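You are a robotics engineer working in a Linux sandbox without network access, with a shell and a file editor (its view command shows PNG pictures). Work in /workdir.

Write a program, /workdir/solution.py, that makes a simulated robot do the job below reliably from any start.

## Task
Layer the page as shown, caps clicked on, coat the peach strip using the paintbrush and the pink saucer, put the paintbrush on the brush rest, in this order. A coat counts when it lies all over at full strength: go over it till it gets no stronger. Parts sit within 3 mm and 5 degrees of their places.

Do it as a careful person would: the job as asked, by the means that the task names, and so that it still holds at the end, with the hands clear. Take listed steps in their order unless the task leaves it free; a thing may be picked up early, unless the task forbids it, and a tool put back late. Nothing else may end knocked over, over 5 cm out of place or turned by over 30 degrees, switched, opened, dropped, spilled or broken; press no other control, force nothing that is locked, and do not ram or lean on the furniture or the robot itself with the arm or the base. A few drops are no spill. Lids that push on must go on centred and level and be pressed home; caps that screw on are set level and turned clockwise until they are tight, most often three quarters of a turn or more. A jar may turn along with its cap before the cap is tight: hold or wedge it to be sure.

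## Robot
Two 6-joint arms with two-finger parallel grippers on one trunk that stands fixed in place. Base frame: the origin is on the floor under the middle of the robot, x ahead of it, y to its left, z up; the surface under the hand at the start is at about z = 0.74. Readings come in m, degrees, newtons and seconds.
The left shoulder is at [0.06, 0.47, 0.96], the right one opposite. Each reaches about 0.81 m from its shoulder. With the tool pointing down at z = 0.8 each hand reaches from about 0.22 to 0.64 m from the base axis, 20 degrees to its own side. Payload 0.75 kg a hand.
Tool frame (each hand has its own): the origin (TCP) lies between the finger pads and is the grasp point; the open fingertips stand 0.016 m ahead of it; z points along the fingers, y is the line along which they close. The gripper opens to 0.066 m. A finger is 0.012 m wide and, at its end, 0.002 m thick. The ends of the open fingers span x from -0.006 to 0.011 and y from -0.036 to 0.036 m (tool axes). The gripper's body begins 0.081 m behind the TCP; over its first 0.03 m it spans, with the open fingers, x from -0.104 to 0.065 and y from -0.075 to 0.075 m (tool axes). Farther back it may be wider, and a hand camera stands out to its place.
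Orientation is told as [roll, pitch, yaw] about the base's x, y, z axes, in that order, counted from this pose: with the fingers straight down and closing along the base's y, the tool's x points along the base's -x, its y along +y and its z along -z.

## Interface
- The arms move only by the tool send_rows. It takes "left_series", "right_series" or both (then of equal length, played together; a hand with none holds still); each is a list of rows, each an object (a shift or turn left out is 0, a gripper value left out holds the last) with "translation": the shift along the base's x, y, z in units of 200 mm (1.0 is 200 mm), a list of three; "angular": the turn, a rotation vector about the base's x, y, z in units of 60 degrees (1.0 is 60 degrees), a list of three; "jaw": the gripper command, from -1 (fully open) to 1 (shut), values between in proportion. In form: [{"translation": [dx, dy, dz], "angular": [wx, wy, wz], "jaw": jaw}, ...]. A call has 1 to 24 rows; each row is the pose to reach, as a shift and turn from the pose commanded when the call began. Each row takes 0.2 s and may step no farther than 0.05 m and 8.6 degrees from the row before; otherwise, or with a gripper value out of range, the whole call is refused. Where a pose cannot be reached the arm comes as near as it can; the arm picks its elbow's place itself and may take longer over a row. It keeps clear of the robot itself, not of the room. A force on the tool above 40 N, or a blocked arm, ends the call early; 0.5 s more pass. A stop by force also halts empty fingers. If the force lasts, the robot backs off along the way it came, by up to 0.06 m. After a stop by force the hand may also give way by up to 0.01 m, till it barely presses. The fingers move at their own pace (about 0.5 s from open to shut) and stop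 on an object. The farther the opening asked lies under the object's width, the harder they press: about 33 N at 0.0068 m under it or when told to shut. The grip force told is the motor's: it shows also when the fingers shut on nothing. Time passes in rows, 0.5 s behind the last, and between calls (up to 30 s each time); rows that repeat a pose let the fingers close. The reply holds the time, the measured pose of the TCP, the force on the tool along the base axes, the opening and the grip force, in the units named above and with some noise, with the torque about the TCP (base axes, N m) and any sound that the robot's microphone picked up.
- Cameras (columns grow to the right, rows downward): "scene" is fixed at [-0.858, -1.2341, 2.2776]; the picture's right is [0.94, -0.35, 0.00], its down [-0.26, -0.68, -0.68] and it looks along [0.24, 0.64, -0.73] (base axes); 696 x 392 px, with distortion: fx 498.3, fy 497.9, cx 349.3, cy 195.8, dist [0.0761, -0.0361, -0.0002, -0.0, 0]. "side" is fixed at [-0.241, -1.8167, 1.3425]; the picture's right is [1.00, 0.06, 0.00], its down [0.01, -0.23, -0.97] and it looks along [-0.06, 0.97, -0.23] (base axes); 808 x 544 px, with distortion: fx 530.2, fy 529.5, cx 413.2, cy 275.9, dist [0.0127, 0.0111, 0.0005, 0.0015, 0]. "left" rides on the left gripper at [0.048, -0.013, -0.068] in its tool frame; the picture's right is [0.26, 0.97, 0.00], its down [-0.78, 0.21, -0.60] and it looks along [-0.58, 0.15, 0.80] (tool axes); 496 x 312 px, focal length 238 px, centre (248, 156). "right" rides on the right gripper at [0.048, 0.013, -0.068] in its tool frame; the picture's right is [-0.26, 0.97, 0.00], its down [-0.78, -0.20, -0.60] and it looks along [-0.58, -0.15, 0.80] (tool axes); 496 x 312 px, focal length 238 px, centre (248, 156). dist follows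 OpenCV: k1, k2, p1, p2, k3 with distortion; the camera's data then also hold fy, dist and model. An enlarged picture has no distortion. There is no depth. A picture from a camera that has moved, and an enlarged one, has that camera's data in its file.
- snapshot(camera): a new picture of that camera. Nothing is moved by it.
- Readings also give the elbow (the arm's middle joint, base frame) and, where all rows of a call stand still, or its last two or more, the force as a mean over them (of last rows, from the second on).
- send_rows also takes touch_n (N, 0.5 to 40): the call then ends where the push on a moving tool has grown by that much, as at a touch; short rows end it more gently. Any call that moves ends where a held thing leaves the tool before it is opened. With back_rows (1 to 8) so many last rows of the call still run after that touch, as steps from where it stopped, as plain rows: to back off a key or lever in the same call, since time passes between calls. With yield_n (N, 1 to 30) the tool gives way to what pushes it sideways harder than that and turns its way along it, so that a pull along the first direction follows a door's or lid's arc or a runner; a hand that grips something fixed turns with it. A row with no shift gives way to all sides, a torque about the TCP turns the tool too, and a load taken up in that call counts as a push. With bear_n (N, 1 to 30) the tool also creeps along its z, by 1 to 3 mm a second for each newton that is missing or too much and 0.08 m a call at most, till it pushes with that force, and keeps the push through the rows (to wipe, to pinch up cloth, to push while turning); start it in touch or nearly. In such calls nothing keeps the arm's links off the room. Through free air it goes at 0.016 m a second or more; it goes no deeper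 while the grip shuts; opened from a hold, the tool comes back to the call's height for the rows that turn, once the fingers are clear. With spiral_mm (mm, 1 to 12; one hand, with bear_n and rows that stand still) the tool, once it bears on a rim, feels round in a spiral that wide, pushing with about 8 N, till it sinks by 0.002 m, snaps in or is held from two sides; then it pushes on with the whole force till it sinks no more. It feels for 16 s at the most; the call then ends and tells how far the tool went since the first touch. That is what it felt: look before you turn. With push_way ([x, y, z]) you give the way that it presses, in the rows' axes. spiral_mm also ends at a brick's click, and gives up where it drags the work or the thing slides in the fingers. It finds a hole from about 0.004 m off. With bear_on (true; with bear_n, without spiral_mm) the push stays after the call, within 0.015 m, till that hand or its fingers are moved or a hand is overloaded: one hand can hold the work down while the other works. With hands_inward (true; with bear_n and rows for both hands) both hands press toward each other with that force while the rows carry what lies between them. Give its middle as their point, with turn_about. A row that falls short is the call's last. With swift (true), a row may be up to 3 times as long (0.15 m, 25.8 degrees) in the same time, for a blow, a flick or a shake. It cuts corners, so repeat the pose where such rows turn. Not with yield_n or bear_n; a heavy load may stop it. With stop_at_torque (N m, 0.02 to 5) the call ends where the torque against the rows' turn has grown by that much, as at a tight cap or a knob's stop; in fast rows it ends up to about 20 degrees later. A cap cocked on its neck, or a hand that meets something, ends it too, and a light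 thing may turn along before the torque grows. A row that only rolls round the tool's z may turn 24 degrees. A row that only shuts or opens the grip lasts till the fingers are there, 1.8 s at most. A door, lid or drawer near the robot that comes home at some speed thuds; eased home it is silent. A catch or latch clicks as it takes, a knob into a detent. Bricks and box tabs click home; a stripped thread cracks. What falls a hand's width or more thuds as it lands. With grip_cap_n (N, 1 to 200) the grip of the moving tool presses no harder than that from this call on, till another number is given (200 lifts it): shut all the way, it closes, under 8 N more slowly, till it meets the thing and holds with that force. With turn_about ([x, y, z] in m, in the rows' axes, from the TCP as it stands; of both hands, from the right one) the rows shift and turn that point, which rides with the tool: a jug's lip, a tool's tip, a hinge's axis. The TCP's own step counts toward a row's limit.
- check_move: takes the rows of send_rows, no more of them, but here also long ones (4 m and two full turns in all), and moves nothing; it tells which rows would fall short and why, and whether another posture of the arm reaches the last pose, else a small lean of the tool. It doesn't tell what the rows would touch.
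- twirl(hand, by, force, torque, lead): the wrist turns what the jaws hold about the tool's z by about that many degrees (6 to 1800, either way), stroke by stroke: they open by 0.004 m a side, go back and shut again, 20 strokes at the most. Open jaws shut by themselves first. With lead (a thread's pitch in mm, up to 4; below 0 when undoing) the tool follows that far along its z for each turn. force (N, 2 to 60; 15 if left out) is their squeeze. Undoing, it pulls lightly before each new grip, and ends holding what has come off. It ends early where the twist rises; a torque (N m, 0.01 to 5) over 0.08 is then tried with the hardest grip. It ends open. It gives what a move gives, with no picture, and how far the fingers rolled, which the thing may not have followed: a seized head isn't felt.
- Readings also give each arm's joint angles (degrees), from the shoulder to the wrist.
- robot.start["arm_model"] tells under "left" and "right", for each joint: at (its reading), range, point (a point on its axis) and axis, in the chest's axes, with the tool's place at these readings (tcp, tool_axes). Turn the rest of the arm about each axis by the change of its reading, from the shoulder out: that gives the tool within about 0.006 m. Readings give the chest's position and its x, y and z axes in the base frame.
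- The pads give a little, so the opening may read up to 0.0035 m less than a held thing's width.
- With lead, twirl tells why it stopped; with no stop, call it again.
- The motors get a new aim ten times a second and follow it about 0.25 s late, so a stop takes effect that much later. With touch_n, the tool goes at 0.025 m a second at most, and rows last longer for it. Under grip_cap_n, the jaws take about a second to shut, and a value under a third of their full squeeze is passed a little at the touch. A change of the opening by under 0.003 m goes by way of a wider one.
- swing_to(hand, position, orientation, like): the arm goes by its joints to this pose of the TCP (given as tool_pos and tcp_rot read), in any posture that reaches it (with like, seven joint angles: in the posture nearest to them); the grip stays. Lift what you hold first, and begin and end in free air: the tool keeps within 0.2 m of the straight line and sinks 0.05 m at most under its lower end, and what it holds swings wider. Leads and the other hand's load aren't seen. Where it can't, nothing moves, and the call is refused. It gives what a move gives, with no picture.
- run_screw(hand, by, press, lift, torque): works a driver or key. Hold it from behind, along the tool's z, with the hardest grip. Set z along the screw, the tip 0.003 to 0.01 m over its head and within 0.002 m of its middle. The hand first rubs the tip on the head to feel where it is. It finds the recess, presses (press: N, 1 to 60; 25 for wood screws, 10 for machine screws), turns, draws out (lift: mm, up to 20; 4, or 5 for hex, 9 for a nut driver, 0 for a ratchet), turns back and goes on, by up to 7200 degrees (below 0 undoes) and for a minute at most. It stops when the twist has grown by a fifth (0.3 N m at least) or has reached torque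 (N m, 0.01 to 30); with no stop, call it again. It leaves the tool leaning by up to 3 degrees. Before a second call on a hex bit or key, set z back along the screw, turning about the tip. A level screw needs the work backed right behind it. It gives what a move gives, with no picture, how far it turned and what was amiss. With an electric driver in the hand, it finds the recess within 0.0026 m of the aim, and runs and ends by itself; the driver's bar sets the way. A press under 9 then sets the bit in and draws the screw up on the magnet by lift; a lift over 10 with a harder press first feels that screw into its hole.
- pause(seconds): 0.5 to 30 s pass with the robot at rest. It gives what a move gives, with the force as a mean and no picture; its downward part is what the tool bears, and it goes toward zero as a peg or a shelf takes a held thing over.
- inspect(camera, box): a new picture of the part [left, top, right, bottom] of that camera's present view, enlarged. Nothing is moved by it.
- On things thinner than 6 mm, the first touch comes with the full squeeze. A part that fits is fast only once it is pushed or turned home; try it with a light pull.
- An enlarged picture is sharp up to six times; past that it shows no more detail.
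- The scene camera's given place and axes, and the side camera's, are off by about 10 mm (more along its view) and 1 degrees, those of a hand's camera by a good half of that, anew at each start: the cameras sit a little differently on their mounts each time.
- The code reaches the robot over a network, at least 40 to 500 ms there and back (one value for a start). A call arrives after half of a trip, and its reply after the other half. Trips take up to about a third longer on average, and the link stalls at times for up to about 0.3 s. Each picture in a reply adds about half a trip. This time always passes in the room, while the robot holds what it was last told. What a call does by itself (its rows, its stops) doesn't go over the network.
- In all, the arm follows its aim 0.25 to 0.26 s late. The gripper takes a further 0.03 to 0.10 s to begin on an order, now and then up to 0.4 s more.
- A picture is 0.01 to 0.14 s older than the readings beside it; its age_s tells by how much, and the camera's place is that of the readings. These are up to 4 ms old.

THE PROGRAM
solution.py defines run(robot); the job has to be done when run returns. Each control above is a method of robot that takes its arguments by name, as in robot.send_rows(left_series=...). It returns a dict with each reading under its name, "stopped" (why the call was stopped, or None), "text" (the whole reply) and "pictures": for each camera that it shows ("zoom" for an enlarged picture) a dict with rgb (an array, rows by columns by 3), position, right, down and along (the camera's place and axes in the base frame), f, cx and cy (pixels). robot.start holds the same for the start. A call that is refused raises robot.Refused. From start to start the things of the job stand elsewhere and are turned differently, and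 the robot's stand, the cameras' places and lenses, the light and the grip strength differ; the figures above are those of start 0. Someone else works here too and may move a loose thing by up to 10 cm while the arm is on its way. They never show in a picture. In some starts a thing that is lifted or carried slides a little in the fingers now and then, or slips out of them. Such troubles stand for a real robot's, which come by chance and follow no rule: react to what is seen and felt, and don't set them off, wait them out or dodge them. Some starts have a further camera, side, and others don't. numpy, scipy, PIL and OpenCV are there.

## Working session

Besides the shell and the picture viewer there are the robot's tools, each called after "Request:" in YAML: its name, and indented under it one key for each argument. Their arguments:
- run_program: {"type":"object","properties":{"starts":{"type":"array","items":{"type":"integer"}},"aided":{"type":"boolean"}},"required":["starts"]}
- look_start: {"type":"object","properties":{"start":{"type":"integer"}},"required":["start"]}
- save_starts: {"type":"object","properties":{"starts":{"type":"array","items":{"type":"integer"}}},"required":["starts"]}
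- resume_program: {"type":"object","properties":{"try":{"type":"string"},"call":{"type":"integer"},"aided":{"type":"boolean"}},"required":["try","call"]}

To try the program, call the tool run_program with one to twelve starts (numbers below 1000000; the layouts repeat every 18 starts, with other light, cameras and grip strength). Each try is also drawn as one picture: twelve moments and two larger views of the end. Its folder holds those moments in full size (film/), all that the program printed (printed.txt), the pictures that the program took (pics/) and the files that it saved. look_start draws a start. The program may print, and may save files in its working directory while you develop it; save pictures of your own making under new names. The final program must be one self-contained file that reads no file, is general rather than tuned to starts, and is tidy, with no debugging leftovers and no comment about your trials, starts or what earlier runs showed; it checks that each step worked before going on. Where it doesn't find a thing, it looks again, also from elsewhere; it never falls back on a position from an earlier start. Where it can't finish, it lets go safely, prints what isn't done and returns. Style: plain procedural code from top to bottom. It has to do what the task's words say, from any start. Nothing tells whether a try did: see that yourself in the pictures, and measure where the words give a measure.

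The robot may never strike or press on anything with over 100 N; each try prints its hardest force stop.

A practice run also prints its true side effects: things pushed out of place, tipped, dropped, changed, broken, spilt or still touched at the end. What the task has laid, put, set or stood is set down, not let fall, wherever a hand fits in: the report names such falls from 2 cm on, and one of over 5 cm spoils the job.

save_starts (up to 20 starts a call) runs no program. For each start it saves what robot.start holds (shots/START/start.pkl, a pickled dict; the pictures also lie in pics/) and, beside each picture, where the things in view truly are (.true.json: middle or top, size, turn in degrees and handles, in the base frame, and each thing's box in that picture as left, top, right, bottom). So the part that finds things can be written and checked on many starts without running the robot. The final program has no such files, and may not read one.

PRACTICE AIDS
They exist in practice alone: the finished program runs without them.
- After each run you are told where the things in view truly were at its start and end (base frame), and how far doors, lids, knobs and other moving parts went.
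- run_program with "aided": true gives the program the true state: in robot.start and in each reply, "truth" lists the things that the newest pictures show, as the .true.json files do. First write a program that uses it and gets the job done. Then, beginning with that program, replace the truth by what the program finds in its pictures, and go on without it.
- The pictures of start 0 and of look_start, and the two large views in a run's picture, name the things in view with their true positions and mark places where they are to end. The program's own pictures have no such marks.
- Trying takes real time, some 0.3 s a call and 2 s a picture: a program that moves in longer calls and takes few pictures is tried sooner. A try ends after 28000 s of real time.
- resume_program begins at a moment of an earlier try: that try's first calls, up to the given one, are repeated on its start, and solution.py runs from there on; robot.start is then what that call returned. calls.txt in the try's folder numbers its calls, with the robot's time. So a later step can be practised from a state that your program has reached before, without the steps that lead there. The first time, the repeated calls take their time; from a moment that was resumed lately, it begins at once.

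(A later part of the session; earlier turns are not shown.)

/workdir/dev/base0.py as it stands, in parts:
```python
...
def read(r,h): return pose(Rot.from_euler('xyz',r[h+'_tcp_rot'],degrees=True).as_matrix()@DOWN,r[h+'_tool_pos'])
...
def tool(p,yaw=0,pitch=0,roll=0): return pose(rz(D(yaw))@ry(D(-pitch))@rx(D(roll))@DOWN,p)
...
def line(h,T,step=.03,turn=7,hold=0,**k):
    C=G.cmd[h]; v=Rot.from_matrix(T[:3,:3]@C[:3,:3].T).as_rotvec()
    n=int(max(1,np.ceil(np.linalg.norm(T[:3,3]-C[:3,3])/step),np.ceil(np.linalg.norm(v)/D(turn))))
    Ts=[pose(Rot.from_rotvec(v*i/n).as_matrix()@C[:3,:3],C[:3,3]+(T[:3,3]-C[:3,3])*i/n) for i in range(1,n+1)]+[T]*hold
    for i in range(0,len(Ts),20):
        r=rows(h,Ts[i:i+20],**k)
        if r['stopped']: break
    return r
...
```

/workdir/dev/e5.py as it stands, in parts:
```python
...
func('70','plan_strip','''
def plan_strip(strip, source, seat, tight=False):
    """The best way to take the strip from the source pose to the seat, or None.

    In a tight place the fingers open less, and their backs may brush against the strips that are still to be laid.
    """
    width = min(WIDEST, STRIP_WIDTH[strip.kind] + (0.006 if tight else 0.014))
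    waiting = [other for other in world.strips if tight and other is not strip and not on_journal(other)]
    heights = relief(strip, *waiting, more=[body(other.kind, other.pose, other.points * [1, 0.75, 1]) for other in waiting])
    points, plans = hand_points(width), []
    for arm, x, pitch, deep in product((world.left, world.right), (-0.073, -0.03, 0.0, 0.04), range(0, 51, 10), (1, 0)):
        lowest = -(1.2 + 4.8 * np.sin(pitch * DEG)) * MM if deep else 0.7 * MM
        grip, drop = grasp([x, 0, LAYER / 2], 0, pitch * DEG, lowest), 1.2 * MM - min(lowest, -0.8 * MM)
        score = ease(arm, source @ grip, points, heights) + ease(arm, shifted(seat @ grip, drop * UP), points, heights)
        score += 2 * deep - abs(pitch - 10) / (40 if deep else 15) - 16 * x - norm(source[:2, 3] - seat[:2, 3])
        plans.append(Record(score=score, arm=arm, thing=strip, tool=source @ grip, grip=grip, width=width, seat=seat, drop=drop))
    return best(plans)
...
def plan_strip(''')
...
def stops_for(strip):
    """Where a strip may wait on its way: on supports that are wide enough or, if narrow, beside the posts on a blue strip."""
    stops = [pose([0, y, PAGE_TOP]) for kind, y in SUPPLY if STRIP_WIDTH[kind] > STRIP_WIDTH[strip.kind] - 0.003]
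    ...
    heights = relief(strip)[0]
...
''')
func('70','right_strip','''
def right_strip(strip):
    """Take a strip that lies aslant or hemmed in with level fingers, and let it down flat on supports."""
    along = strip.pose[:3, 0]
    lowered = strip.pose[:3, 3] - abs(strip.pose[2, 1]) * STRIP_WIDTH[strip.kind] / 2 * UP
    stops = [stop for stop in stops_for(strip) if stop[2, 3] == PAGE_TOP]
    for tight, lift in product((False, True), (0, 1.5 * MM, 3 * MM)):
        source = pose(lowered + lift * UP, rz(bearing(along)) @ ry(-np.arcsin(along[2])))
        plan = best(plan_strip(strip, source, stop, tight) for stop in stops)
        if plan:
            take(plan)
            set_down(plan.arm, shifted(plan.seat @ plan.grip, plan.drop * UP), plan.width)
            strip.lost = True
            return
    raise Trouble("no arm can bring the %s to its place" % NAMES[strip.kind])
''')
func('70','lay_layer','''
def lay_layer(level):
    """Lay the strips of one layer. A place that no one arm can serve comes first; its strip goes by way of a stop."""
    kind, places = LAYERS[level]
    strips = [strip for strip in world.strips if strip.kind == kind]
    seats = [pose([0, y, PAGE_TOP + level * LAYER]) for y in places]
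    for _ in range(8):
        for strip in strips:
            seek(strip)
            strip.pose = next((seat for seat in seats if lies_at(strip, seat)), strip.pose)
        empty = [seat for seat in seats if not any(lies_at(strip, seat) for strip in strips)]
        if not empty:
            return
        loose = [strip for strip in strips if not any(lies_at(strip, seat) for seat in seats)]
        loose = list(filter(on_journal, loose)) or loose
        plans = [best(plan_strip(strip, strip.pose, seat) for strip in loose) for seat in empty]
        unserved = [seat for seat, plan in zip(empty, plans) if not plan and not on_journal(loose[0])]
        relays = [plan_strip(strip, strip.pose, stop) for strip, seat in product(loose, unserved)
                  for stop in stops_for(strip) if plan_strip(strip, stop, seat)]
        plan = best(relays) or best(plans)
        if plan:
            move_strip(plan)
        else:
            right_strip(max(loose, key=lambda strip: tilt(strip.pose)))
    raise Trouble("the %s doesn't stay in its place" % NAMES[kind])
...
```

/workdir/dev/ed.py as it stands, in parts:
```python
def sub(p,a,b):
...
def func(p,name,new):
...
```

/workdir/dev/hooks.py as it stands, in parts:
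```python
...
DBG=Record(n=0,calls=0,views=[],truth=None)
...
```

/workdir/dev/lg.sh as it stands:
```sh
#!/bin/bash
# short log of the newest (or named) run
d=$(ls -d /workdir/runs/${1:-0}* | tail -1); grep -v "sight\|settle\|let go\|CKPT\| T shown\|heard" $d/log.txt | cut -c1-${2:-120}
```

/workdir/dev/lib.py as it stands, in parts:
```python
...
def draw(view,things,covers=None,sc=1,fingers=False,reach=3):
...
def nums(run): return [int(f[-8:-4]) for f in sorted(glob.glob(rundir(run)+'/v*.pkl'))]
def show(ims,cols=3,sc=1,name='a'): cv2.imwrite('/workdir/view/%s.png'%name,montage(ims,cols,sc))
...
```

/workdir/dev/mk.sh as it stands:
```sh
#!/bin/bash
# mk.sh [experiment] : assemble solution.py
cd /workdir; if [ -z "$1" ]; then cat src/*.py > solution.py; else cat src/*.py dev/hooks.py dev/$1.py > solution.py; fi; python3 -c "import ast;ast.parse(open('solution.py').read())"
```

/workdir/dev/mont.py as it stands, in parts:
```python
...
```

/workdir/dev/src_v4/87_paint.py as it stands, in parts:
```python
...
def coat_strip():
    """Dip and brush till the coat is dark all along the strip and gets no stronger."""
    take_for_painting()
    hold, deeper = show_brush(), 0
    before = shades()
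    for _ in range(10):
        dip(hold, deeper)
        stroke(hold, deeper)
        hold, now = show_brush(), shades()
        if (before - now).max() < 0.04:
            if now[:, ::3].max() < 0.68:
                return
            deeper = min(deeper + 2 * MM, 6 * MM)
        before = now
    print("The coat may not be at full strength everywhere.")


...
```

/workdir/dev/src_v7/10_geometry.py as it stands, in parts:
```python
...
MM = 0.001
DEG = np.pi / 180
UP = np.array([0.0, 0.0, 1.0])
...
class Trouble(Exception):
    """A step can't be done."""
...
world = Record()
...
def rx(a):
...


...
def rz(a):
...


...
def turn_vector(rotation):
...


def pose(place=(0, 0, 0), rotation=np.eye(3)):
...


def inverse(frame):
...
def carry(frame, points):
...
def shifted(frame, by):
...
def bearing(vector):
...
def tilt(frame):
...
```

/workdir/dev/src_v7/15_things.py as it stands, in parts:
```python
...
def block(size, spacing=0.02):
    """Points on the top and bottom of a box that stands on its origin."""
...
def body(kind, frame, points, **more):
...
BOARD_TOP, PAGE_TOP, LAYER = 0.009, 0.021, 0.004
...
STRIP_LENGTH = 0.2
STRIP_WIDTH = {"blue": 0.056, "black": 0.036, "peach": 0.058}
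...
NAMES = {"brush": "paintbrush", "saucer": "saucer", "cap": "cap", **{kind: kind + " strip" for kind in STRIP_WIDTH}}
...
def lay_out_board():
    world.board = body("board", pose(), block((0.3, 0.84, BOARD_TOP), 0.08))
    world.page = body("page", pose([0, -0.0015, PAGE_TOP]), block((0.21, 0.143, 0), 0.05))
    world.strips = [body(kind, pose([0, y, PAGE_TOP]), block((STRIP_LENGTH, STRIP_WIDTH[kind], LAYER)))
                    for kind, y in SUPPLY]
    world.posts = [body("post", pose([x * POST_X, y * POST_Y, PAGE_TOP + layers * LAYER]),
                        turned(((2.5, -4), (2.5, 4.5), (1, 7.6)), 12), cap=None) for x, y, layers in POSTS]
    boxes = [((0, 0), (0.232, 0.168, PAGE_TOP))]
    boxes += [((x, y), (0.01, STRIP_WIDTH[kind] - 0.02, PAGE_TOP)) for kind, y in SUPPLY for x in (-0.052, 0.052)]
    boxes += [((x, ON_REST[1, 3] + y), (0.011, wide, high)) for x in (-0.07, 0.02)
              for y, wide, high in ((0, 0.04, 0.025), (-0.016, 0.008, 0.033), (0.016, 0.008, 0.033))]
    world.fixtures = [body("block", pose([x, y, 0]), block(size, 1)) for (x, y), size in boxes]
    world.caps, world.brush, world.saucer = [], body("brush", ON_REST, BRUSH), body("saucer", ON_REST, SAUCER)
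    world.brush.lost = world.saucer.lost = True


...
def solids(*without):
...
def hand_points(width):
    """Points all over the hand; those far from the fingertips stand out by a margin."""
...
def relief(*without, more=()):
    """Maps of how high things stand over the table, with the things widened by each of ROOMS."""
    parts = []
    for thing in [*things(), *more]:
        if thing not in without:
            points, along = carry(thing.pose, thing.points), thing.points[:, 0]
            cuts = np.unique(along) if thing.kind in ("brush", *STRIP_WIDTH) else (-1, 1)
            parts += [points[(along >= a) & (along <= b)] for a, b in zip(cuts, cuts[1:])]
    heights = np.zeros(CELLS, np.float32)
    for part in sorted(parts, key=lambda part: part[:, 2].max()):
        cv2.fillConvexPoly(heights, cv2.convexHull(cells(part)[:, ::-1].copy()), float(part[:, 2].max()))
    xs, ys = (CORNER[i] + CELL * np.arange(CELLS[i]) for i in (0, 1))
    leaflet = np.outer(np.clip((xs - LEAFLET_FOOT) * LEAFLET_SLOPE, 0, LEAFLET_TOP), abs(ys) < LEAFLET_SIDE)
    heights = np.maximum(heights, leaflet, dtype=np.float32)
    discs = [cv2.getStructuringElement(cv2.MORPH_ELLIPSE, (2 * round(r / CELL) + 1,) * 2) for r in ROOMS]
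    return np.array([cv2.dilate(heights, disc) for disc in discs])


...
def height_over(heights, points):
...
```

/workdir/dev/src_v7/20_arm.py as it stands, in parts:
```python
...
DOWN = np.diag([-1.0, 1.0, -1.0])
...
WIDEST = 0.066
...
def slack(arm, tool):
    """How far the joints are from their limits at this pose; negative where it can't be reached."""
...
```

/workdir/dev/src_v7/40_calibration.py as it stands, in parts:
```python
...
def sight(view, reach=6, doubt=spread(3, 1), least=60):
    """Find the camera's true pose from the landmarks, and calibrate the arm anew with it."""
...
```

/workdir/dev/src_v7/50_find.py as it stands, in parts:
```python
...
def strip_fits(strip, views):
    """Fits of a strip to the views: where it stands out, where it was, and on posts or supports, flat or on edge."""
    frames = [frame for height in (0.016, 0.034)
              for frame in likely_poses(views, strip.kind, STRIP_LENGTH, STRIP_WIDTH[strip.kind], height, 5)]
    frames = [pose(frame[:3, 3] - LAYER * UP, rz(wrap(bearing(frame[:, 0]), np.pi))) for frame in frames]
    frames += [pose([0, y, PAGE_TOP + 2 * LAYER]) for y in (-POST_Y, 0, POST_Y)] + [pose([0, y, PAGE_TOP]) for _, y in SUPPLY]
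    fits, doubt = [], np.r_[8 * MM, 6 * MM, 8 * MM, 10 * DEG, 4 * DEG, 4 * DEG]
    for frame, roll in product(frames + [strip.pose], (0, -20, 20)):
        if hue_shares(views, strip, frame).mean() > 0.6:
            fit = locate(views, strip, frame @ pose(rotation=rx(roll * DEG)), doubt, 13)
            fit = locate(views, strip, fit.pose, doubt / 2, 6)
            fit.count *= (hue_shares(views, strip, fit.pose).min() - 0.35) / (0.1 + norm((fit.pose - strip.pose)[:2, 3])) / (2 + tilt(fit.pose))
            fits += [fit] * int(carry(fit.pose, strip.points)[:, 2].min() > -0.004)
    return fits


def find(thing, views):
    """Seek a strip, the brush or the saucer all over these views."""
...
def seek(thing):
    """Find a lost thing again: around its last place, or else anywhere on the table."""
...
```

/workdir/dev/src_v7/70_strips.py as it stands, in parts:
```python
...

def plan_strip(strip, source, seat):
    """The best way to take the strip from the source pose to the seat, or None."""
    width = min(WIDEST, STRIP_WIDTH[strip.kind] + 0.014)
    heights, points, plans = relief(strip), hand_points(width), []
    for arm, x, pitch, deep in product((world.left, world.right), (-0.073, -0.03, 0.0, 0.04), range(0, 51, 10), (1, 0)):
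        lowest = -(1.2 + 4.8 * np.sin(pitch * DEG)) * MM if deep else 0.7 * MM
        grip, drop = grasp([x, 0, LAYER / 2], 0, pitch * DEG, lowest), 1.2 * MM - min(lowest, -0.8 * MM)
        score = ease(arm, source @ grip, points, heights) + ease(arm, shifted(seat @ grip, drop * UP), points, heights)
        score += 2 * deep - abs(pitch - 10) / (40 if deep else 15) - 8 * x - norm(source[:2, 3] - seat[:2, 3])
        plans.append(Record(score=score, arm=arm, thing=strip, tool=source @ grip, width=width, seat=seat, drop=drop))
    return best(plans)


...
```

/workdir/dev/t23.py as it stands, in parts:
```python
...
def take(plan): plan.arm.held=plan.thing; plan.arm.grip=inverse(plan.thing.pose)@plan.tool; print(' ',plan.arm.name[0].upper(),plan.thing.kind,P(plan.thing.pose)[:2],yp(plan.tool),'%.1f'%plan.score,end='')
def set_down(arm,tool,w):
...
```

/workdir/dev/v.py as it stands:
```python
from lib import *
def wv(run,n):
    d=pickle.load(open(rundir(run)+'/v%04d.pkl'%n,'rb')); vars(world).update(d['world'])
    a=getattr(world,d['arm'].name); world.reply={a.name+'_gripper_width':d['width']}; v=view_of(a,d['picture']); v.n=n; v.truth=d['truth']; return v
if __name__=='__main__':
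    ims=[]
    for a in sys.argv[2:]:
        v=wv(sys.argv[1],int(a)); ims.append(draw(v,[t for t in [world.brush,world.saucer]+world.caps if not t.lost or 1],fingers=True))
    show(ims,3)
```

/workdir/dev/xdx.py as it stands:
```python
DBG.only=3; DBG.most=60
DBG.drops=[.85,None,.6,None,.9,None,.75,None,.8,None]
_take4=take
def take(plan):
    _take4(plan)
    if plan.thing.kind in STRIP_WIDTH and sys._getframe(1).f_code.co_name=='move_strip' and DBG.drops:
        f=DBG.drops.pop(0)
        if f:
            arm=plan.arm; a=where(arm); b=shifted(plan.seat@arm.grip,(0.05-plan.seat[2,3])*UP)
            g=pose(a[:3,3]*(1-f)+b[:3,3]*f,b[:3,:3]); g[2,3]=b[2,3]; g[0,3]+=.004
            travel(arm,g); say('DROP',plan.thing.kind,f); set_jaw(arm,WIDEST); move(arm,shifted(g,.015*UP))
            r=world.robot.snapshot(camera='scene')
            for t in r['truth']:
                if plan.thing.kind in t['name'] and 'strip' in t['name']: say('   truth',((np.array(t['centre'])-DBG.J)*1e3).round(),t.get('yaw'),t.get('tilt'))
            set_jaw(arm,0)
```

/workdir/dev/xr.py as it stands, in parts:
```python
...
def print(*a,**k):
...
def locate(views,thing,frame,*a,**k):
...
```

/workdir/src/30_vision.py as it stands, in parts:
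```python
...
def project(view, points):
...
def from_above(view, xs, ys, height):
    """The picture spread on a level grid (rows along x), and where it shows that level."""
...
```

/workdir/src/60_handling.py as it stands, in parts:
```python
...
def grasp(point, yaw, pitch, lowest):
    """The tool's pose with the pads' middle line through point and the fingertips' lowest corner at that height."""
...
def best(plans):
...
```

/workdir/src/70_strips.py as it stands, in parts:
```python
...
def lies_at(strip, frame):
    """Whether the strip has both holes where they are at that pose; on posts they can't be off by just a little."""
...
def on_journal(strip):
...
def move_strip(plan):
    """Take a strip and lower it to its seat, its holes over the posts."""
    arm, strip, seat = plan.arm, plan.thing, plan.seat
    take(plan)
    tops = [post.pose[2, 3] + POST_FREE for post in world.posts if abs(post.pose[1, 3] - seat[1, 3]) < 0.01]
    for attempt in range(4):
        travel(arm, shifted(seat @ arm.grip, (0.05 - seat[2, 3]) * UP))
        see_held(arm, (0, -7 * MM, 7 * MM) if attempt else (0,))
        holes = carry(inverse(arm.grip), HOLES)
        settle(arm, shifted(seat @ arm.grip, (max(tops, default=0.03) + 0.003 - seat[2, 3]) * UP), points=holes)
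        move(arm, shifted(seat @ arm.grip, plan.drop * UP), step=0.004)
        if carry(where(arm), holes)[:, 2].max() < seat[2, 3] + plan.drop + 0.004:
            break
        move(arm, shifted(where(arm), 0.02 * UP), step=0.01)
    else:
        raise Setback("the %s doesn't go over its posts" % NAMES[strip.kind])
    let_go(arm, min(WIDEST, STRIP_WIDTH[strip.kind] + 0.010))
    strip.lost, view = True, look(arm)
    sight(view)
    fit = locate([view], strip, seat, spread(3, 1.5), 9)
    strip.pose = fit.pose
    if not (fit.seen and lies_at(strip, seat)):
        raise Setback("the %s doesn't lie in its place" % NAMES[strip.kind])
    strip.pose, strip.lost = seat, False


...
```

```bash
cd /workdir/dev; ls ../runs/068*/ckpt*; cat > t56.py <<'E'
from lib import *
w=pickle.load(open(glob.glob('/workdir/runs/068*/ckpt*.pkl')[0],'rb')); vars(world).update(w)
strip=world.strips[1]; print(strip.pose)
along = strip.pose[:3, 0]
lowered = strip.pose[:3, 3] - abs(strip.pose[2, 1]) * STRIP_WIDTH[strip.kind] / 2 * UP; print(lowered,[s[:3,3] for s in stops_for(strip)])
waiting = [other for other in world.strips if other is not strip and not on_journal(other)]
heights = relief(strip, *waiting, more=[body(other.kind, other.pose, other.points * [1, 0.75, 1]) for other in waiting])
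source=pose(lowered+.0015*UP,rz(bearing(along)))
for x in (-.073,-.03,0):
    g=source@grasp([x,0,LAYER/2],0,0,.0007); pts=carry(g,hand_points(.062)); ho=height_over(heights[0],pts); print(x,slack(world.left,g),(pts[ho<0]*1e3).round()[:6].tolist(),(ho[ho<0]*1e3).round()[:6])
E
python3 t56.py
```

```text
../runs/068_start44/ckpt84.pkl
[[ 0.9998 -0.0199 -0.0019  0.0035]
 [ 0.019   0.9175  0.3974  0.0736]
 [-0.0062 -0.3974  0.9176  0.0205]
 [ 0.      0.      0.      1.    ]]
[0.0035 0.0736 0.0094] [array([0.   , 0.225, 0.021])]
-0.073 0.5189440535022892 [[-64.0, 41.0, 12.0], [-64.0, 39.0, 12.0], [-74.0, 41.0, 12.0], [-74.0, 40.0, 12.0], [-69.0, 41.0, 12.0], [-69.0, 39.0, 12.0]] [-9. -9. -9. -9. -9. -9.]
-0.03 0.4367181164372498 [[-21.0, 42.0, 12.0], [-21.0, 40.0, 12.0], [-31.0, 42.0, 12.0], [-31.0, 40.0, 12.0], [-26.0, 42.0, 12.0], [-26.0, 40.0, 12.0]] [-9. -9. -9. -9. -9. -9.]
0 0.3693173189947938 [[9.0, 43.0, 12.0], [9.0, 41.0, 12.0], [-1.0, 43.0, 12.0], [-1.0, 41.0, 12.0], [4.0, 43.0, 12.0], [4.0, 41.0, 12.0]] [-9. -9. -9. -9. -9. -9.]
```

```bash
cd /workdir/dev; cat > e6.py <<'E'
from ed import *
sub('70','''def plan_strip(strip, source, seat, tight=False):
    """The best way to take the strip from the source pose to the seat, or None.

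    In a tight place the fingers open less, and their backs may brush against the strips that are still to be laid.
    """
    width = min(WIDEST, STRIP_WIDTH[strip.kind] + (0.006 if tight else 0.014))
    waiting = [other for other in world.strips if tight and other is not strip and not on_journal(other)]
    heights = relief(strip, *waiting, more=[body(other.kind, other.pose, other.points * [1, 0.75, 1]) for other in waiting])
    points, plans = hand_points(width), []
''','''def plan_strip(strip, source, seat):
    """The best way to take the strip from the source pose to the seat, or None."""
    width = min(WIDEST, STRIP_WIDTH[strip.kind] + 0.014)
    heights, points, plans = relief(strip), hand_points(width), []
''')
func('70','right_strip','''
def right_strip(strip):
    """Take a strip that lies aslant as if it lay flatter, and let it down on supports; or first make room beside it."""
    roll = np.arcsin(strip.pose[2, 1])
    edge = pose([0, -np.sign(roll) * STRIP_WIDTH[strip.kind] / 2, 0])
    stops = [stop for stop in stops_for(strip) if stop[2, 3] == PAGE_TOP]
    for lift, share in product((0, 2 * MM, 4 * MM), (1, 0.7, 0.5, 0.3)):
        source = shifted(strip.pose @ edge @ pose(rotation=rx(-share * roll)) @ inverse(edge), lift * UP)
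        plan = best(plan_strip(strip, source, stop) for stop in stops)
        if plan:
            plan.tool = shifted(plan.tool, -lift * UP)
            take(plan)
            set_down(plan.arm, shifted(plan.seat @ plan.grip, plan.drop * UP), plan.width)
            strip.lost = True
            return
    y = strip.pose[1, 3]
    plan = best(plan_strip(other, other.pose, stop) for other in world.strips
                if other is not strip and not on_journal(other) and abs(other.pose[1, 3] - y) < 0.09
                for stop in stops_for(other) if abs(stop[1, 3] - y) > 0.11 and stop[2, 3] == PAGE_TOP)
    if not plan:
        raise Trouble("no arm can bring the %s to its place" % NAMES[strip.kind])
    move_strip(plan)
''')
sub('70','''        for strip in strips:
            seek(strip)
            strip.pose = next((seat for seat in seats if lies_at(strip, seat)), strip.pose)
''','''        for strip in world.strips:
            seek(strip)
        for strip in strips:
            strip.pose = next((seat for seat in seats if lies_at(strip, seat)), strip.pose)
''')
sub('70','''    strip.pose, strip.lost = seat, False
''','''    strip.lost = False
''')
sub('70','for _ in range(8):','for _ in range(10):')
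E
python3 e6.py; ./mk.sh xd
```

```text
(no output)
```

Request:
resume_program:
  try: "066_start44"
  call: 64
  aided: true

```text
start 44: the program ran to its end; ended at 373 s after 144 calls; force stops 0; side effects: none; picture: runs/069_start44/film.png
truly, at the start (base frame, m): blue strip middle [0.44, 0.275, 0.763], turned -90.0 degrees; blue strip middle [0.44, -0.1, 0.763], turned -90.0 degrees; black strip middle [0.44, 0.355, 0.763], turned -90.0 degrees; black strip middle [0.44, 0.425, 0.763], turned -90.0 degrees; peach strip middle [0.44, 0.188, 0.763], turned -90.0 degrees; post cap middle [0.342, -0.16, 0.755], turned -129.0 degrees; post cap middle [0.609, -0.109, 0.746], turned -122.0 degrees; post cap middle [0.45, -0.047, 0.755], turned -80.0 degrees; post cap middle [0.611, -0.286, 0.746], turned -39.0 degrees; post cap middle [0.5, -0.435, 0.746], turned -55.0 degrees; post cap middle [0.442, -0.427, 0.746], turned 128.0 degrees; paintbrush middle [0.509, -0.177, 0.764], turned 2.0 degrees; pink saucer middle [0.523, -0.314, 0.755], turned 86.0 degrees; brush rest top [0.415, -0.185, 0.765], turned 90.0 degrees; journal with brass posts middle [0.44, 0.05, 0.765], turned -90.0 degrees; brown work board middle [0.44, 0.05, 0.755], turned -90.0 degrees
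truly, at the end (base frame, m): blue strip middle [0.439, 0.089, 0.763], turned -90.0 degrees; blue strip middle [0.44, 0.01, 0.763], turned -90.0 degrees; black strip middle [0.441, 0.089, 0.767], turned -90.0 degrees; black strip middle [0.444, 0.131, 0.76], turned -90.0 degrees; peach strip middle [0.439, 0.274, 0.763], turned -90.0 degrees; post cap middle [0.342, -0.16, 0.755], turned -128.0 degrees; post cap middle [0.609, -0.109, 0.746], turned -122.0 degrees; post cap middle [0.45, -0.047, 0.755], turned -80.0 degrees; post cap middle [0.611, -0.286, 0.746], turned -39.0 degrees; post cap middle [0.5, -0.435, 0.746], turned -55.0 degrees; post cap middle [0.442, -0.427, 0.746], turned 128.0 degrees; paintbrush middle [0.442, -0.266, 0.756], turned 30.0 degrees; pink saucer middle [0.523, -0.314, 0.755], turned 87.0 degrees; brush rest top [0.415, -0.185, 0.765], turned 90.0 degrees; paintbrush bristles middle [0.533, -0.213, 0.754], turned to 0.1 degrees (shut -45.0, open 45.0)
truly, parts that move: paintbrush bristles turns from -45 (shut) to 45 (open) degrees: 0.1 at the start, 0.1 to 0.1 on the way, 0.1 at the end
from 066_start44 64 2
[77] SETBACK something has slipped from the fingers
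[114] SETBACK something has slipped from the fingers
[152] SETBACK something has slipped from the fingers
[183] SETBACK something has slipped from the fingers
[207] TROUBLE no arm can bring the black strip to its place
Stopped: no arm can bring the black strip to its place. Not done: laying the black layer; laying the peach lay
```

```bash
cd /workdir/dev; ./lg.sh
```

```text
[64] STEP lay_layer [0] t=105
[64] TAKE left blue [  0 225  21] tilt 0 yaw 0 pitch 10 w 0.066 score 6.29
[67]   loc see_before_g blue [ 0.2 -0.1 -0.1 -0.  -0.2 -0.1] 121 0.96 True
[72]   held 0.0555 [-0.1 -0.   0.5  0.  -0.2  0.1]
[73] DROP blue 0.85
[76]    truth [ 3. 71. 23.] -90.0 0
[76]    truth [   0. -150.   23.] -90.0 0
[77] SETBACK something has slipped from the fingers
[84] FIND blue True [ 3 71 21] 0 0
[84] TAKE left blue [ 3 71 21] tilt 0 yaw 0 pitch 10 w 0.066 score 3.94
[87]   loc see_before_g blue [-0.1 -0.1 -0.3 -0.3 -0.3 -0.1] 118 0.95 True
[92]   held 0.0555 [-0.3  0.   0.7  0.3 -0.3  0. ]
[94]   grip blue [ 1.   0.1  0.  -0.1  0.3  0.1]
[103]   loc move_strip blue [ 1.  -0.5 -0.9 -0.3 -0.   0. ] 118 0.95 True
[103] TAKE right blue [   0 -150   21] tilt 0 yaw 0 pitch 10 w 0.066 score 6.20
[106]   loc see_before_g blue [-0.3  0.2 -0.   0.1 -0.3  0.1] 122 0.96 True
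[109]   held 0.0555 [-0.8  0.1 -1.3 -0.1 -0.3 -0.1]
[110] DROP blue 0.6
[113]    truth [-1. 40. 23.] -90.0 0
[113]    truth [  4. -83.  23.] -90.0 1
[114] SETBACK something has slipped from the fingers
[121] FIND blue True [  4 -84  23] 0 3
[121] TAKE right blue [  4 -84  23] tilt 3 yaw 0 pitch 9 w 0.066 score 4.27
[123]   loc see_before_g blue [ 0.1  0.6 -1.6  0.3 -0.3 -0.2] 114 0.93 True
[129]   held 0.0553 [ 0.5  0.6  0.7 -0.3 -0.3  0.2]
[131]   grip blue [ 0.9 -0.1  0.1  0.3 -0.1 -0.1]
[141]   loc move_strip blue [ 1.4 -0.2 -0.2  0.1  0.  -0.2] 117 0.96 True
[141] STEP lay_layer [1] t=236
[141] TAKE left black [  0 305  21] tilt 0 yaw 0 pitch 0 w 0.049999999999999996 score 6.65
[144]   loc see_before_g black [ 0.1  0.  -0.3 -0.4 -0.3 -0.1] 139 0.91 True
[147]   held 0.0353 [ 0.2  0.2  2.2  0.4 -0.3  0.1]
[148] DROP black 0.9
[151]    truth [ 3. 67. 27.] -90.0 0
[151]    truth [  0. 375.  23.] -90.0 0
[152] SETBACK something has slipped from the fingers
[159] FIND black True [ 3 67 24] 0 3
[159] TAKE left black [ 3 67 24] tilt 3 yaw 0 pitch 9 w 0.049999999999999996 score 4.70
[162]   loc see_before_g black [-0.  -0.1  1.   0.6 -0.3 -0.1] 121 0.89 True
[166]   held 0.0355 [-2.  -0.2 -0.5 -0.6 -0.3  0.2]
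[168]   grip black [ 0.2  0.1  2.7  0.1 -1.6  0. ]
[173]   loc move_strip black [ 0.7 -0.3 -0.9 -0.  -0.  -0. ] 125 0.91 True
[173] TAKE left black [  0 375  21] tilt 0 yaw 0 pitch 0 w 0.049999999999999996 score 6.50
[175]   loc see_before_g black [ 0.4  0.2 -0.3 -0.3 -0.3 -0.1] 139 0.90 True
[178]   held 0.0353 [-0.7  0.4  0.6  0.3 -0.3  0.1]
[179] DROP black 0.75
[182]    truth [ 1. 39. 27.] -90.0 0
[182]    truth [ 4. 81. 20.] -90.0 30
[183] SETBACK something has slipped from the fingers
[190] FIND black True [ 5 79 12] 0 11
[190] TAKE left peach [  0 138  21] tilt 0 yaw 0 pitch 10 w 0.066 score 7.08
[193]   loc see_before_g peach [ 0.   0.  -0.1 -0.1 -0.3 -0.1] 150 0.99 True
[196]   held 0.0574 [ 0.6  0.1  0.8  0.1 -0.3  0.1]
[198]   grip peach [ 0.1  0.3 -0.2  0.1 -0.   0.1]
[207]   loc move_strip peach [-0.8 -0.5 -0.1 -0.1 -0.4 -0.2] 149 1.00 True
[207] TROUBLE no arm can bring the black strip to its place
Stopped: no arm can bring the black strip to its place. Not done: laying the black layer; laying the peach layer; cappin
[207] STEP withdraw [] t=366
```

```bash
cd /workdir/dev; ls ../runs/069_start44/v018* ../runs/069_start44/v019*; cat > t57.py <<'E'
from v import *
ns=[n for n in nums('069_start44') if 183<n<=190]
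V=[wv('069_start44',n) for n in ns]
for v in V: v.arm=world.left; sight(v)
s=[s for s in world.strips if s.lost][0]
T=pose([.004,.080,.018],rx(-30*DEG)); s.pose=T
ims=[]
for v in V:
    im=draw(v,[s],covers=solids(s),sc=3); c=np.int32(project(v,T[:3,3])*3); x=np.clip(c[0]-330,0,1488-660); y=np.clip(c[1]-330,0,936-660); ims.append(im[y:y+660,x:x+660])
show(ims,3)
for roll in (-35,-20,0):
    f=locate(V,s,pose([.004,.080,.018],rx(roll*DEG)),np.r_[8*MM,6*MM,8*MM,10*DEG,4*DEG,4*DEG],13); print(roll,(f.pose[:3,3]*1e3).round(1),(turn_vector(f.pose[:3,:3])/DEG).round(1),f.count,f.share)
E
python3 t57.py
```

```text
../runs/069_start44/v0185.pkl
../runs/069_start44/v0187.pkl
../runs/069_start44/v0190.pkl
../runs/069_start44/v0193.pkl
../runs/069_start44/v0198.pkl
-35 [ 4.6 79.5 17.5] [-31.6  -0.3   0. ] 223 0.9214876033057852
-20 [ 4.6 91.1 19.1] [ 0.6 -0.6 -0.1] 117 0.6802325581395349
0 [ 4.9 91.8 19.1] [16.6  0.4 -0. ] 108 0.8571428571428571
```

View /workdir/view/a.png

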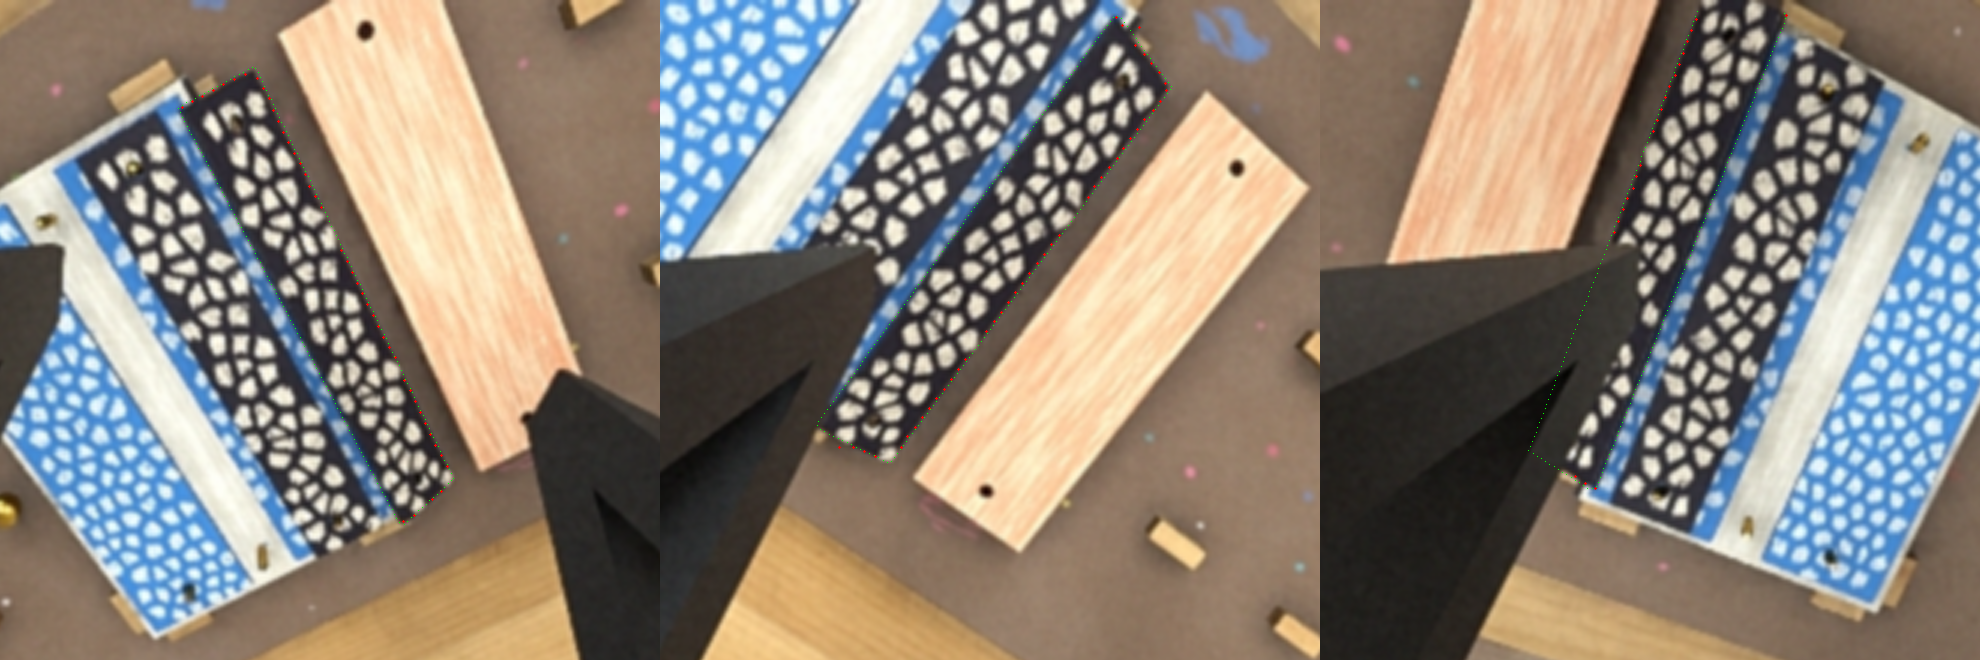

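```bash
cd /workdir/dev; cat > t58.py <<'E'
from v import *
ims=[]
for r,n in (('069_start44',185),('066_start44',44),('066_start44',14),('066_start44',16)):
  v=wv(r,n); sight(v)
  for h in (.015,.021):
    top,_=from_above(v,np.arange(-.13,.13,.0005),np.arange(-.1,.1,.0005),h)
    im=np.ascontiguousarray(top.transpose(1,0,2)[::-1,:,::-1]).clip(0,255).astype(np.uint8)
    for x in range(-120,121,20): cv2.line(im,(2*x+260,0),(2*x+260,400),(0,255,255) if x%100==0 else (90,90,90),1)
    for y in (-80,-70,-60,-40,40,60,70,80): cv2.line(im,(0,200-2*y),(520,200-2*y),(90,90,90),1)
    cv2.putText(im,'%d %g'%(n,h),(3,14),0,.5,(0,255,255),1); ims.append(im)
show(ims[0::2]+ims[1::2],4)
E
python3 t58.py
```

```text
(no output)
```

View /workdir/view/a.png

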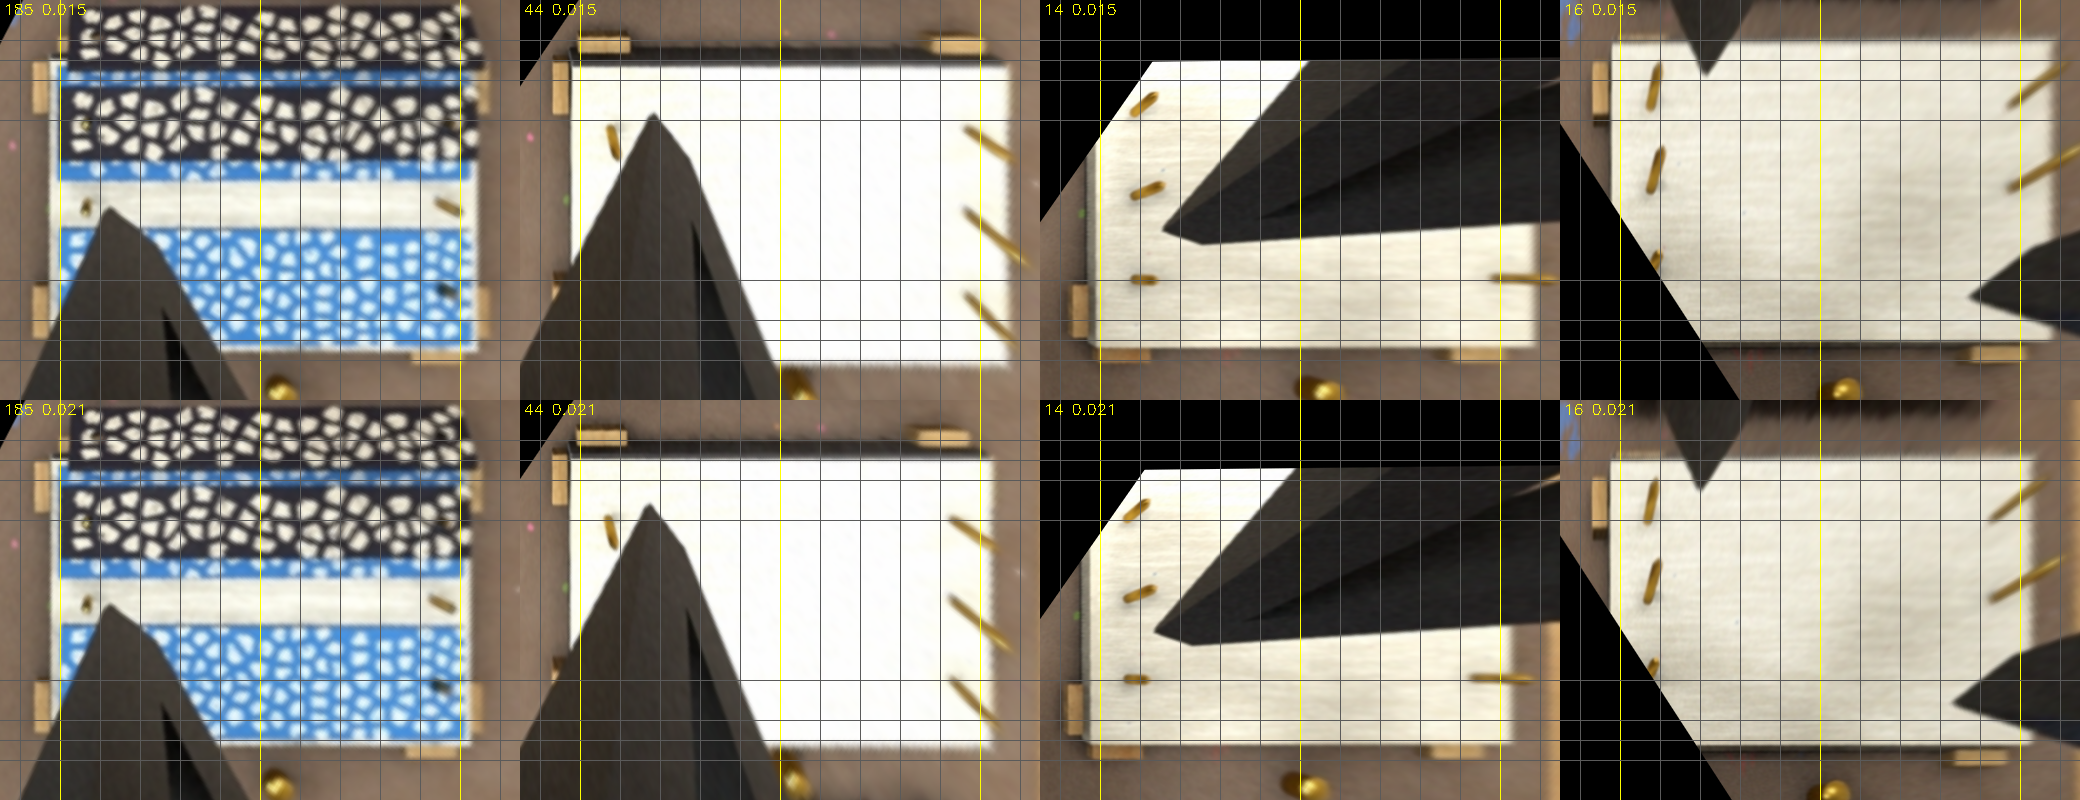

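```bash
cd /workdir/dev; cat > e7.py <<'E'
from ed import *
sub('15','''    boxes = [((0, 0), (0.232, 0.168, PAGE_TOP))]
''','''    boxes = [((0, 0), (0.214, 0.149, PAGE_TOP))]
    boxes += [(np.multiply(corner, place), size) for corner in product((-1, 1), (-1, 1))
              for place, size in (((0.088, 0.078), (0.027, 0.009, 0.017)), ((0.111, 0.056), (0.009, 0.027, 0.017)))]
''')
sub('50','(0, -20, 20)','(0, -20, 20, -35, 35)')
E
python3 e7.py; cat > t59.py <<'E'
from v import *
import lib
ns=[n for n in nums('069_start44') if 183<n<=190]
V=[wv('069_start44',n) for n in ns]
old=dict(vars(world)); lay_out_board(); f=world.fixtures; vars(world).update(old); world.fixtures=f
for v in V: v.arm=world.left; sight(v)
s=[s for s in world.strips if s.lost][0]
t=time.time(); print(find(s,V),(s.pose[:3,3]*1e3).round(1),(turn_vector(s.pose[:3,:3])/DEG).round(1),time.time()-t)
def P(T): return (T[:3,3]*1e3).round().astype(int).tolist()
def take(plan): print('take',plan.arm.name,plan.thing.kind,P(plan.tool),(turn_vector(plan.tool[:3,:3]@DOWN)/DEG).round(),plan.score,P(plan.seat)); plan.thing.pose=plan.seat
lib.take=lib.move_strip=take; lib.set_down=lambda *a:0
right_strip(s)
if on_journal(s): right_strip(s)
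E
python3 t59.py
```

```text
True [ 4.6 79.5 17.5] [-31.5  -0.3   0. ] 5.063565492630005
take left peach [-69, 138, 36] [0. 0. 0.] 6.323820323027551 [0, 225, 21]
take left black [45, 85, 32] [-22. -10.   2.] 3.3000311536678644 [0, 138, 21]
```

```bash
cd /workdir/dev; python3 - <<'E'
s=open('xdx.py').read()
s=s.replace("DBG.drops=[.85,None,.6,None,.9,None,.75,None,.8,None]","DBG.drops={1:.8,0:.68,2:.97,3:.75,4:.7}")
s=s.replace("f=DBG.drops.pop(0)","f=DBG.drops.pop(world.strips.index(plan.thing),0) if abs(plan.seat[1,3])<.05 else 0")
open('xdx.py','w').write(s)
E
cat >> xdx.py <<'E'
def fix():
    old=dict(vars(world)); lay_out_board(); f=world.fixtures; vars(world).update(old); world.fixtures=f; world.bare=None; world.rounds=0
DBG.fix=fix
E
cat xr.py xdx.py > xd.py; ./mk.sh xd
```

```text
(no output)
```

Request:
resume_program:
  try: "066_start44"
  call: 64
  aided: true

```text
start 44: the program ran to its end; ended at 152 s after 20 calls; force stops 0; side effects: none; picture: runs/070_start44/film.png
truly, at the start (base frame, m): blue strip middle [0.44, 0.275, 0.763], turned -90.0 degrees; blue strip middle [0.44, -0.1, 0.763], turned -90.0 degrees; black strip middle [0.44, 0.355, 0.763], turned -90.0 degrees; black strip middle [0.44, 0.425, 0.763], turned -90.0 degrees; peach strip middle [0.44, 0.188, 0.763], turned -90.0 degrees; post cap middle [0.342, -0.16, 0.755], turned -129.0 degrees; post cap middle [0.609, -0.109, 0.746], turned -122.0 degrees; post cap middle [0.45, -0.047, 0.755], turned -80.0 degrees; post cap middle [0.611, -0.286, 0.746], turned -39.0 degrees; post cap middle [0.5, -0.435, 0.746], turned -55.0 degrees; post cap middle [0.442, -0.427, 0.746], turned 128.0 degrees; paintbrush middle [0.509, -0.177, 0.764],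 turned 2.0 degrees; pink saucer middle [0.523, -0.314, 0.755], turned 86.0 degrees; brush rest top [0.415, -0.185, 0.765], turned 90.0 degrees; journal with brass posts middle [0.44, 0.05, 0.765], turned -90.0 degrees; brown work board middle [0.44, 0.05, 0.755], turned -90.0 degrees
truly, at the end (base frame, m): blue strip middle [0.445, 0.127, 0.761], turned -90.0 degrees; blue strip middle [0.44, -0.1, 0.763], turned -90.0 degrees; black strip middle [0.44, 0.355, 0.763], turned -90.0 degrees; black strip middle [0.44, 0.425, 0.763], turned -90.0 degrees; peach strip middle [0.44, 0.188, 0.763], turned -90.0 degrees; post cap middle [0.342, -0.16, 0.755], turned -129.0 degrees; post cap middle [0.609, -0.109, 0.746], turned -122.0 degrees; post cap middle [0.45, -0.047, 0.755], turned -80.0 degrees; post cap middle [0.611, -0.286, 0.746], turned -39.0 degrees; post cap middle [0.5, -0.435, 0.746], turned -55.0 degrees; post cap middle [0.442, -0.427, 0.746], turned 128.0 degrees; paintbrush middle [0.442, -0.266, 0.756], turned 30.0 degrees; pink saucer middle [0.523, -0.314, 0.755], turned 86.0 degrees; brush rest top [0.415, -0.185, 0.765], turned 90.0 degrees; paintbrush bristles middle [0.533, -0.213, 0.754], turned to 0.1 degrees (shut -45.0, open 45.0)
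truly, parts that move: paintbrush bristles turns from -45 (shut) to 45 (open) degrees: 0.1 at the start, 0.1 to 0.1 on the way, 0.1 at the end
from 066_start44 64 2
[75] SETBACK something has slipped from the fingers
[82] TROUBLE no arm can bring the blue strip to its place
Stopped: no arm can bring the blue strip to its place. Not done: laying the blue layer; laying the black layer
```

```bash
cd /workdir/dev; ./lg.sh | grep -v "see_before\|held"
```

```text
[64] STEP lay_layer [0] t=105
[64] TAKE left blue [  0 225  21] tilt 0 yaw 0 pitch 10 w 0.066 score 6.29
[71] DROP blue 0.8
[74]    truth [ 5. 77. 21.] -90.0 22
[74]    truth [   0. -150.   23.] -90.0 0
[75] SETBACK something has slipped from the fingers
[82] FIND blue True [ 5 77 19] 0 22
[82] TROUBLE no arm can bring the blue strip to its place
Stopped: no arm can bring the blue strip to its place. Not done: laying the blue layer; laying the black layer; laying t
[82] STEP withdraw [] t=140
```

```bash
cd /workdir/dev; cat > e8.py <<'E'
from ed import *
sub('15','''            points, along = carry(thing.pose, thing.points), thing.points[:, 0]
            cuts = np.unique(along) if thing.kind in ("brush", *STRIP_WIDTH) else (-1, 1)
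            parts += [points[(along >= a) & (along <= b)] for a, b in zip(cuts, cuts[1:])]
''','''            points, plan = carry(thing.pose, thing.points), thing.points[:, :2]
            aslant = thing.kind in STRIP_WIDTH and tilt(thing.pose) > DEG
            xs = np.unique(plan[:, 0]) if aslant or thing.kind == "brush" else (-1, 1)
            ys = np.unique(plan[:, 1]) if aslant else (-1, 1)
            parts += [points[((plan >= low) & (plan <= high)).all(1)]
                      for low, high in zip(product(xs[:-1], ys[:-1]), product(xs[1:], ys[1:]))]
''')
sub('15','block((STRIP_LENGTH, STRIP_WIDTH[kind], LAYER)))','block((STRIP_LENGTH, STRIP_WIDTH[kind], LAYER), 0.012))')
E
python3 e8.py; sed -i 's/world.fixtures=f; world.bare=None; world.rounds=0/world.fixtures=f; world.bare=None; world.rounds=0\n    for s in world.strips: s.points=block((STRIP_LENGTH, STRIP_WIDTH[s.kind], LAYER), 0.012)/' xdx.py; cat xr.py xdx.py > xd.py; ./mk.sh xd
```

```text
(no output)
```

Request:
resume_program:
  try: "066_start44"
  call: 64
  aided: true

```text
start 44: the program ran to its end; ended at 630 s after 271 calls; force stops 0; side effects: none; picture: runs/071_start44/film.png
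truly, at the start (base frame, m): blue strip middle [0.44, 0.275, 0.763], turned -90.0 degrees; blue strip middle [0.44, -0.1, 0.763], turned -90.0 degrees; black strip middle [0.44, 0.355, 0.763], turned -90.0 degrees; black strip middle [0.44, 0.425, 0.763], turned -90.0 degrees; peach strip middle [0.44, 0.188, 0.763], turned -90.0 degrees; post cap middle [0.342, -0.16, 0.755], turned -129.0 degrees; post cap middle [0.609, -0.109, 0.746], turned -122.0 degrees; post cap middle [0.45, -0.047, 0.755], turned -80.0 degrees; post cap middle [0.611, -0.286, 0.746], turned -39.0 degrees; post cap middle [0.5, -0.435, 0.746], turned -55.0 degrees; post cap middle [0.442, -0.427, 0.746], turned 128.0 degrees; paintbrush middle [0.509, -0.177, 0.764], turned 2.0 degrees; pink saucer middle [0.523, -0.314, 0.755], turned 86.0 degrees; brush rest top [0.415, -0.185, 0.765], turned 90.0 degrees; journal with brass posts middle [0.44, 0.05, 0.765], turned -90.0 degrees; brown work board middle [0.44, 0.05, 0.755], turned -90.0 degrees
truly, at the end (base frame, m): blue strip middle [0.44, 0.09, 0.763], turned -90.0 degrees; blue strip middle [0.44, 0.01, 0.763], turned -90.0 degrees; black strip middle [0.441, 0.09, 0.767], turned -90.0 degrees; black strip middle [0.441, 0.01, 0.767], turned -90.0 degrees; peach strip middle [0.441, 0.049, 0.771], turned -90.0 degrees; post cap middle [0.342, -0.16, 0.755], turned -129.0 degrees; post cap middle [0.609, -0.109, 0.746], turned -122.0 degrees; post cap middle [0.45, -0.047, 0.755], turned -80.0 degrees; post cap middle [0.611, -0.286, 0.746], turned -39.0 degrees; post cap middle [0.5, -0.435, 0.746], turned -55.0 degrees; post cap middle [0.442, -0.427, 0.746], turned 128.0 degrees; paintbrush middle [0.442, -0.266, 0.756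], turned 30.0 degrees; pink saucer middle [0.523, -0.314, 0.755], turned 87.0 degrees; brush rest top [0.415, -0.185, 0.765], turned 90.0 degrees; journal with brass posts middle [0.44, 0.049, 0.765], turned -90.0 degrees; brown work board middle [0.44, 0.05, 0.755], turned -90.0 degrees
truly, parts that move: paintbrush bristles turns from -45 (shut) to 45 (open) degrees: 0.1 at the start, 0.1 to 0.1 on the way, 0.1 at the end
from 066_start44 64 2
[75] SETBACK something has slipped from the fingers
[142] SETBACK something has slipped from the fingers
[180] SETBACK something has slipped from the fingers
[231] SETBACK something has slipped from the fingers
[281] SETBACK something has slipped from the fingers
```

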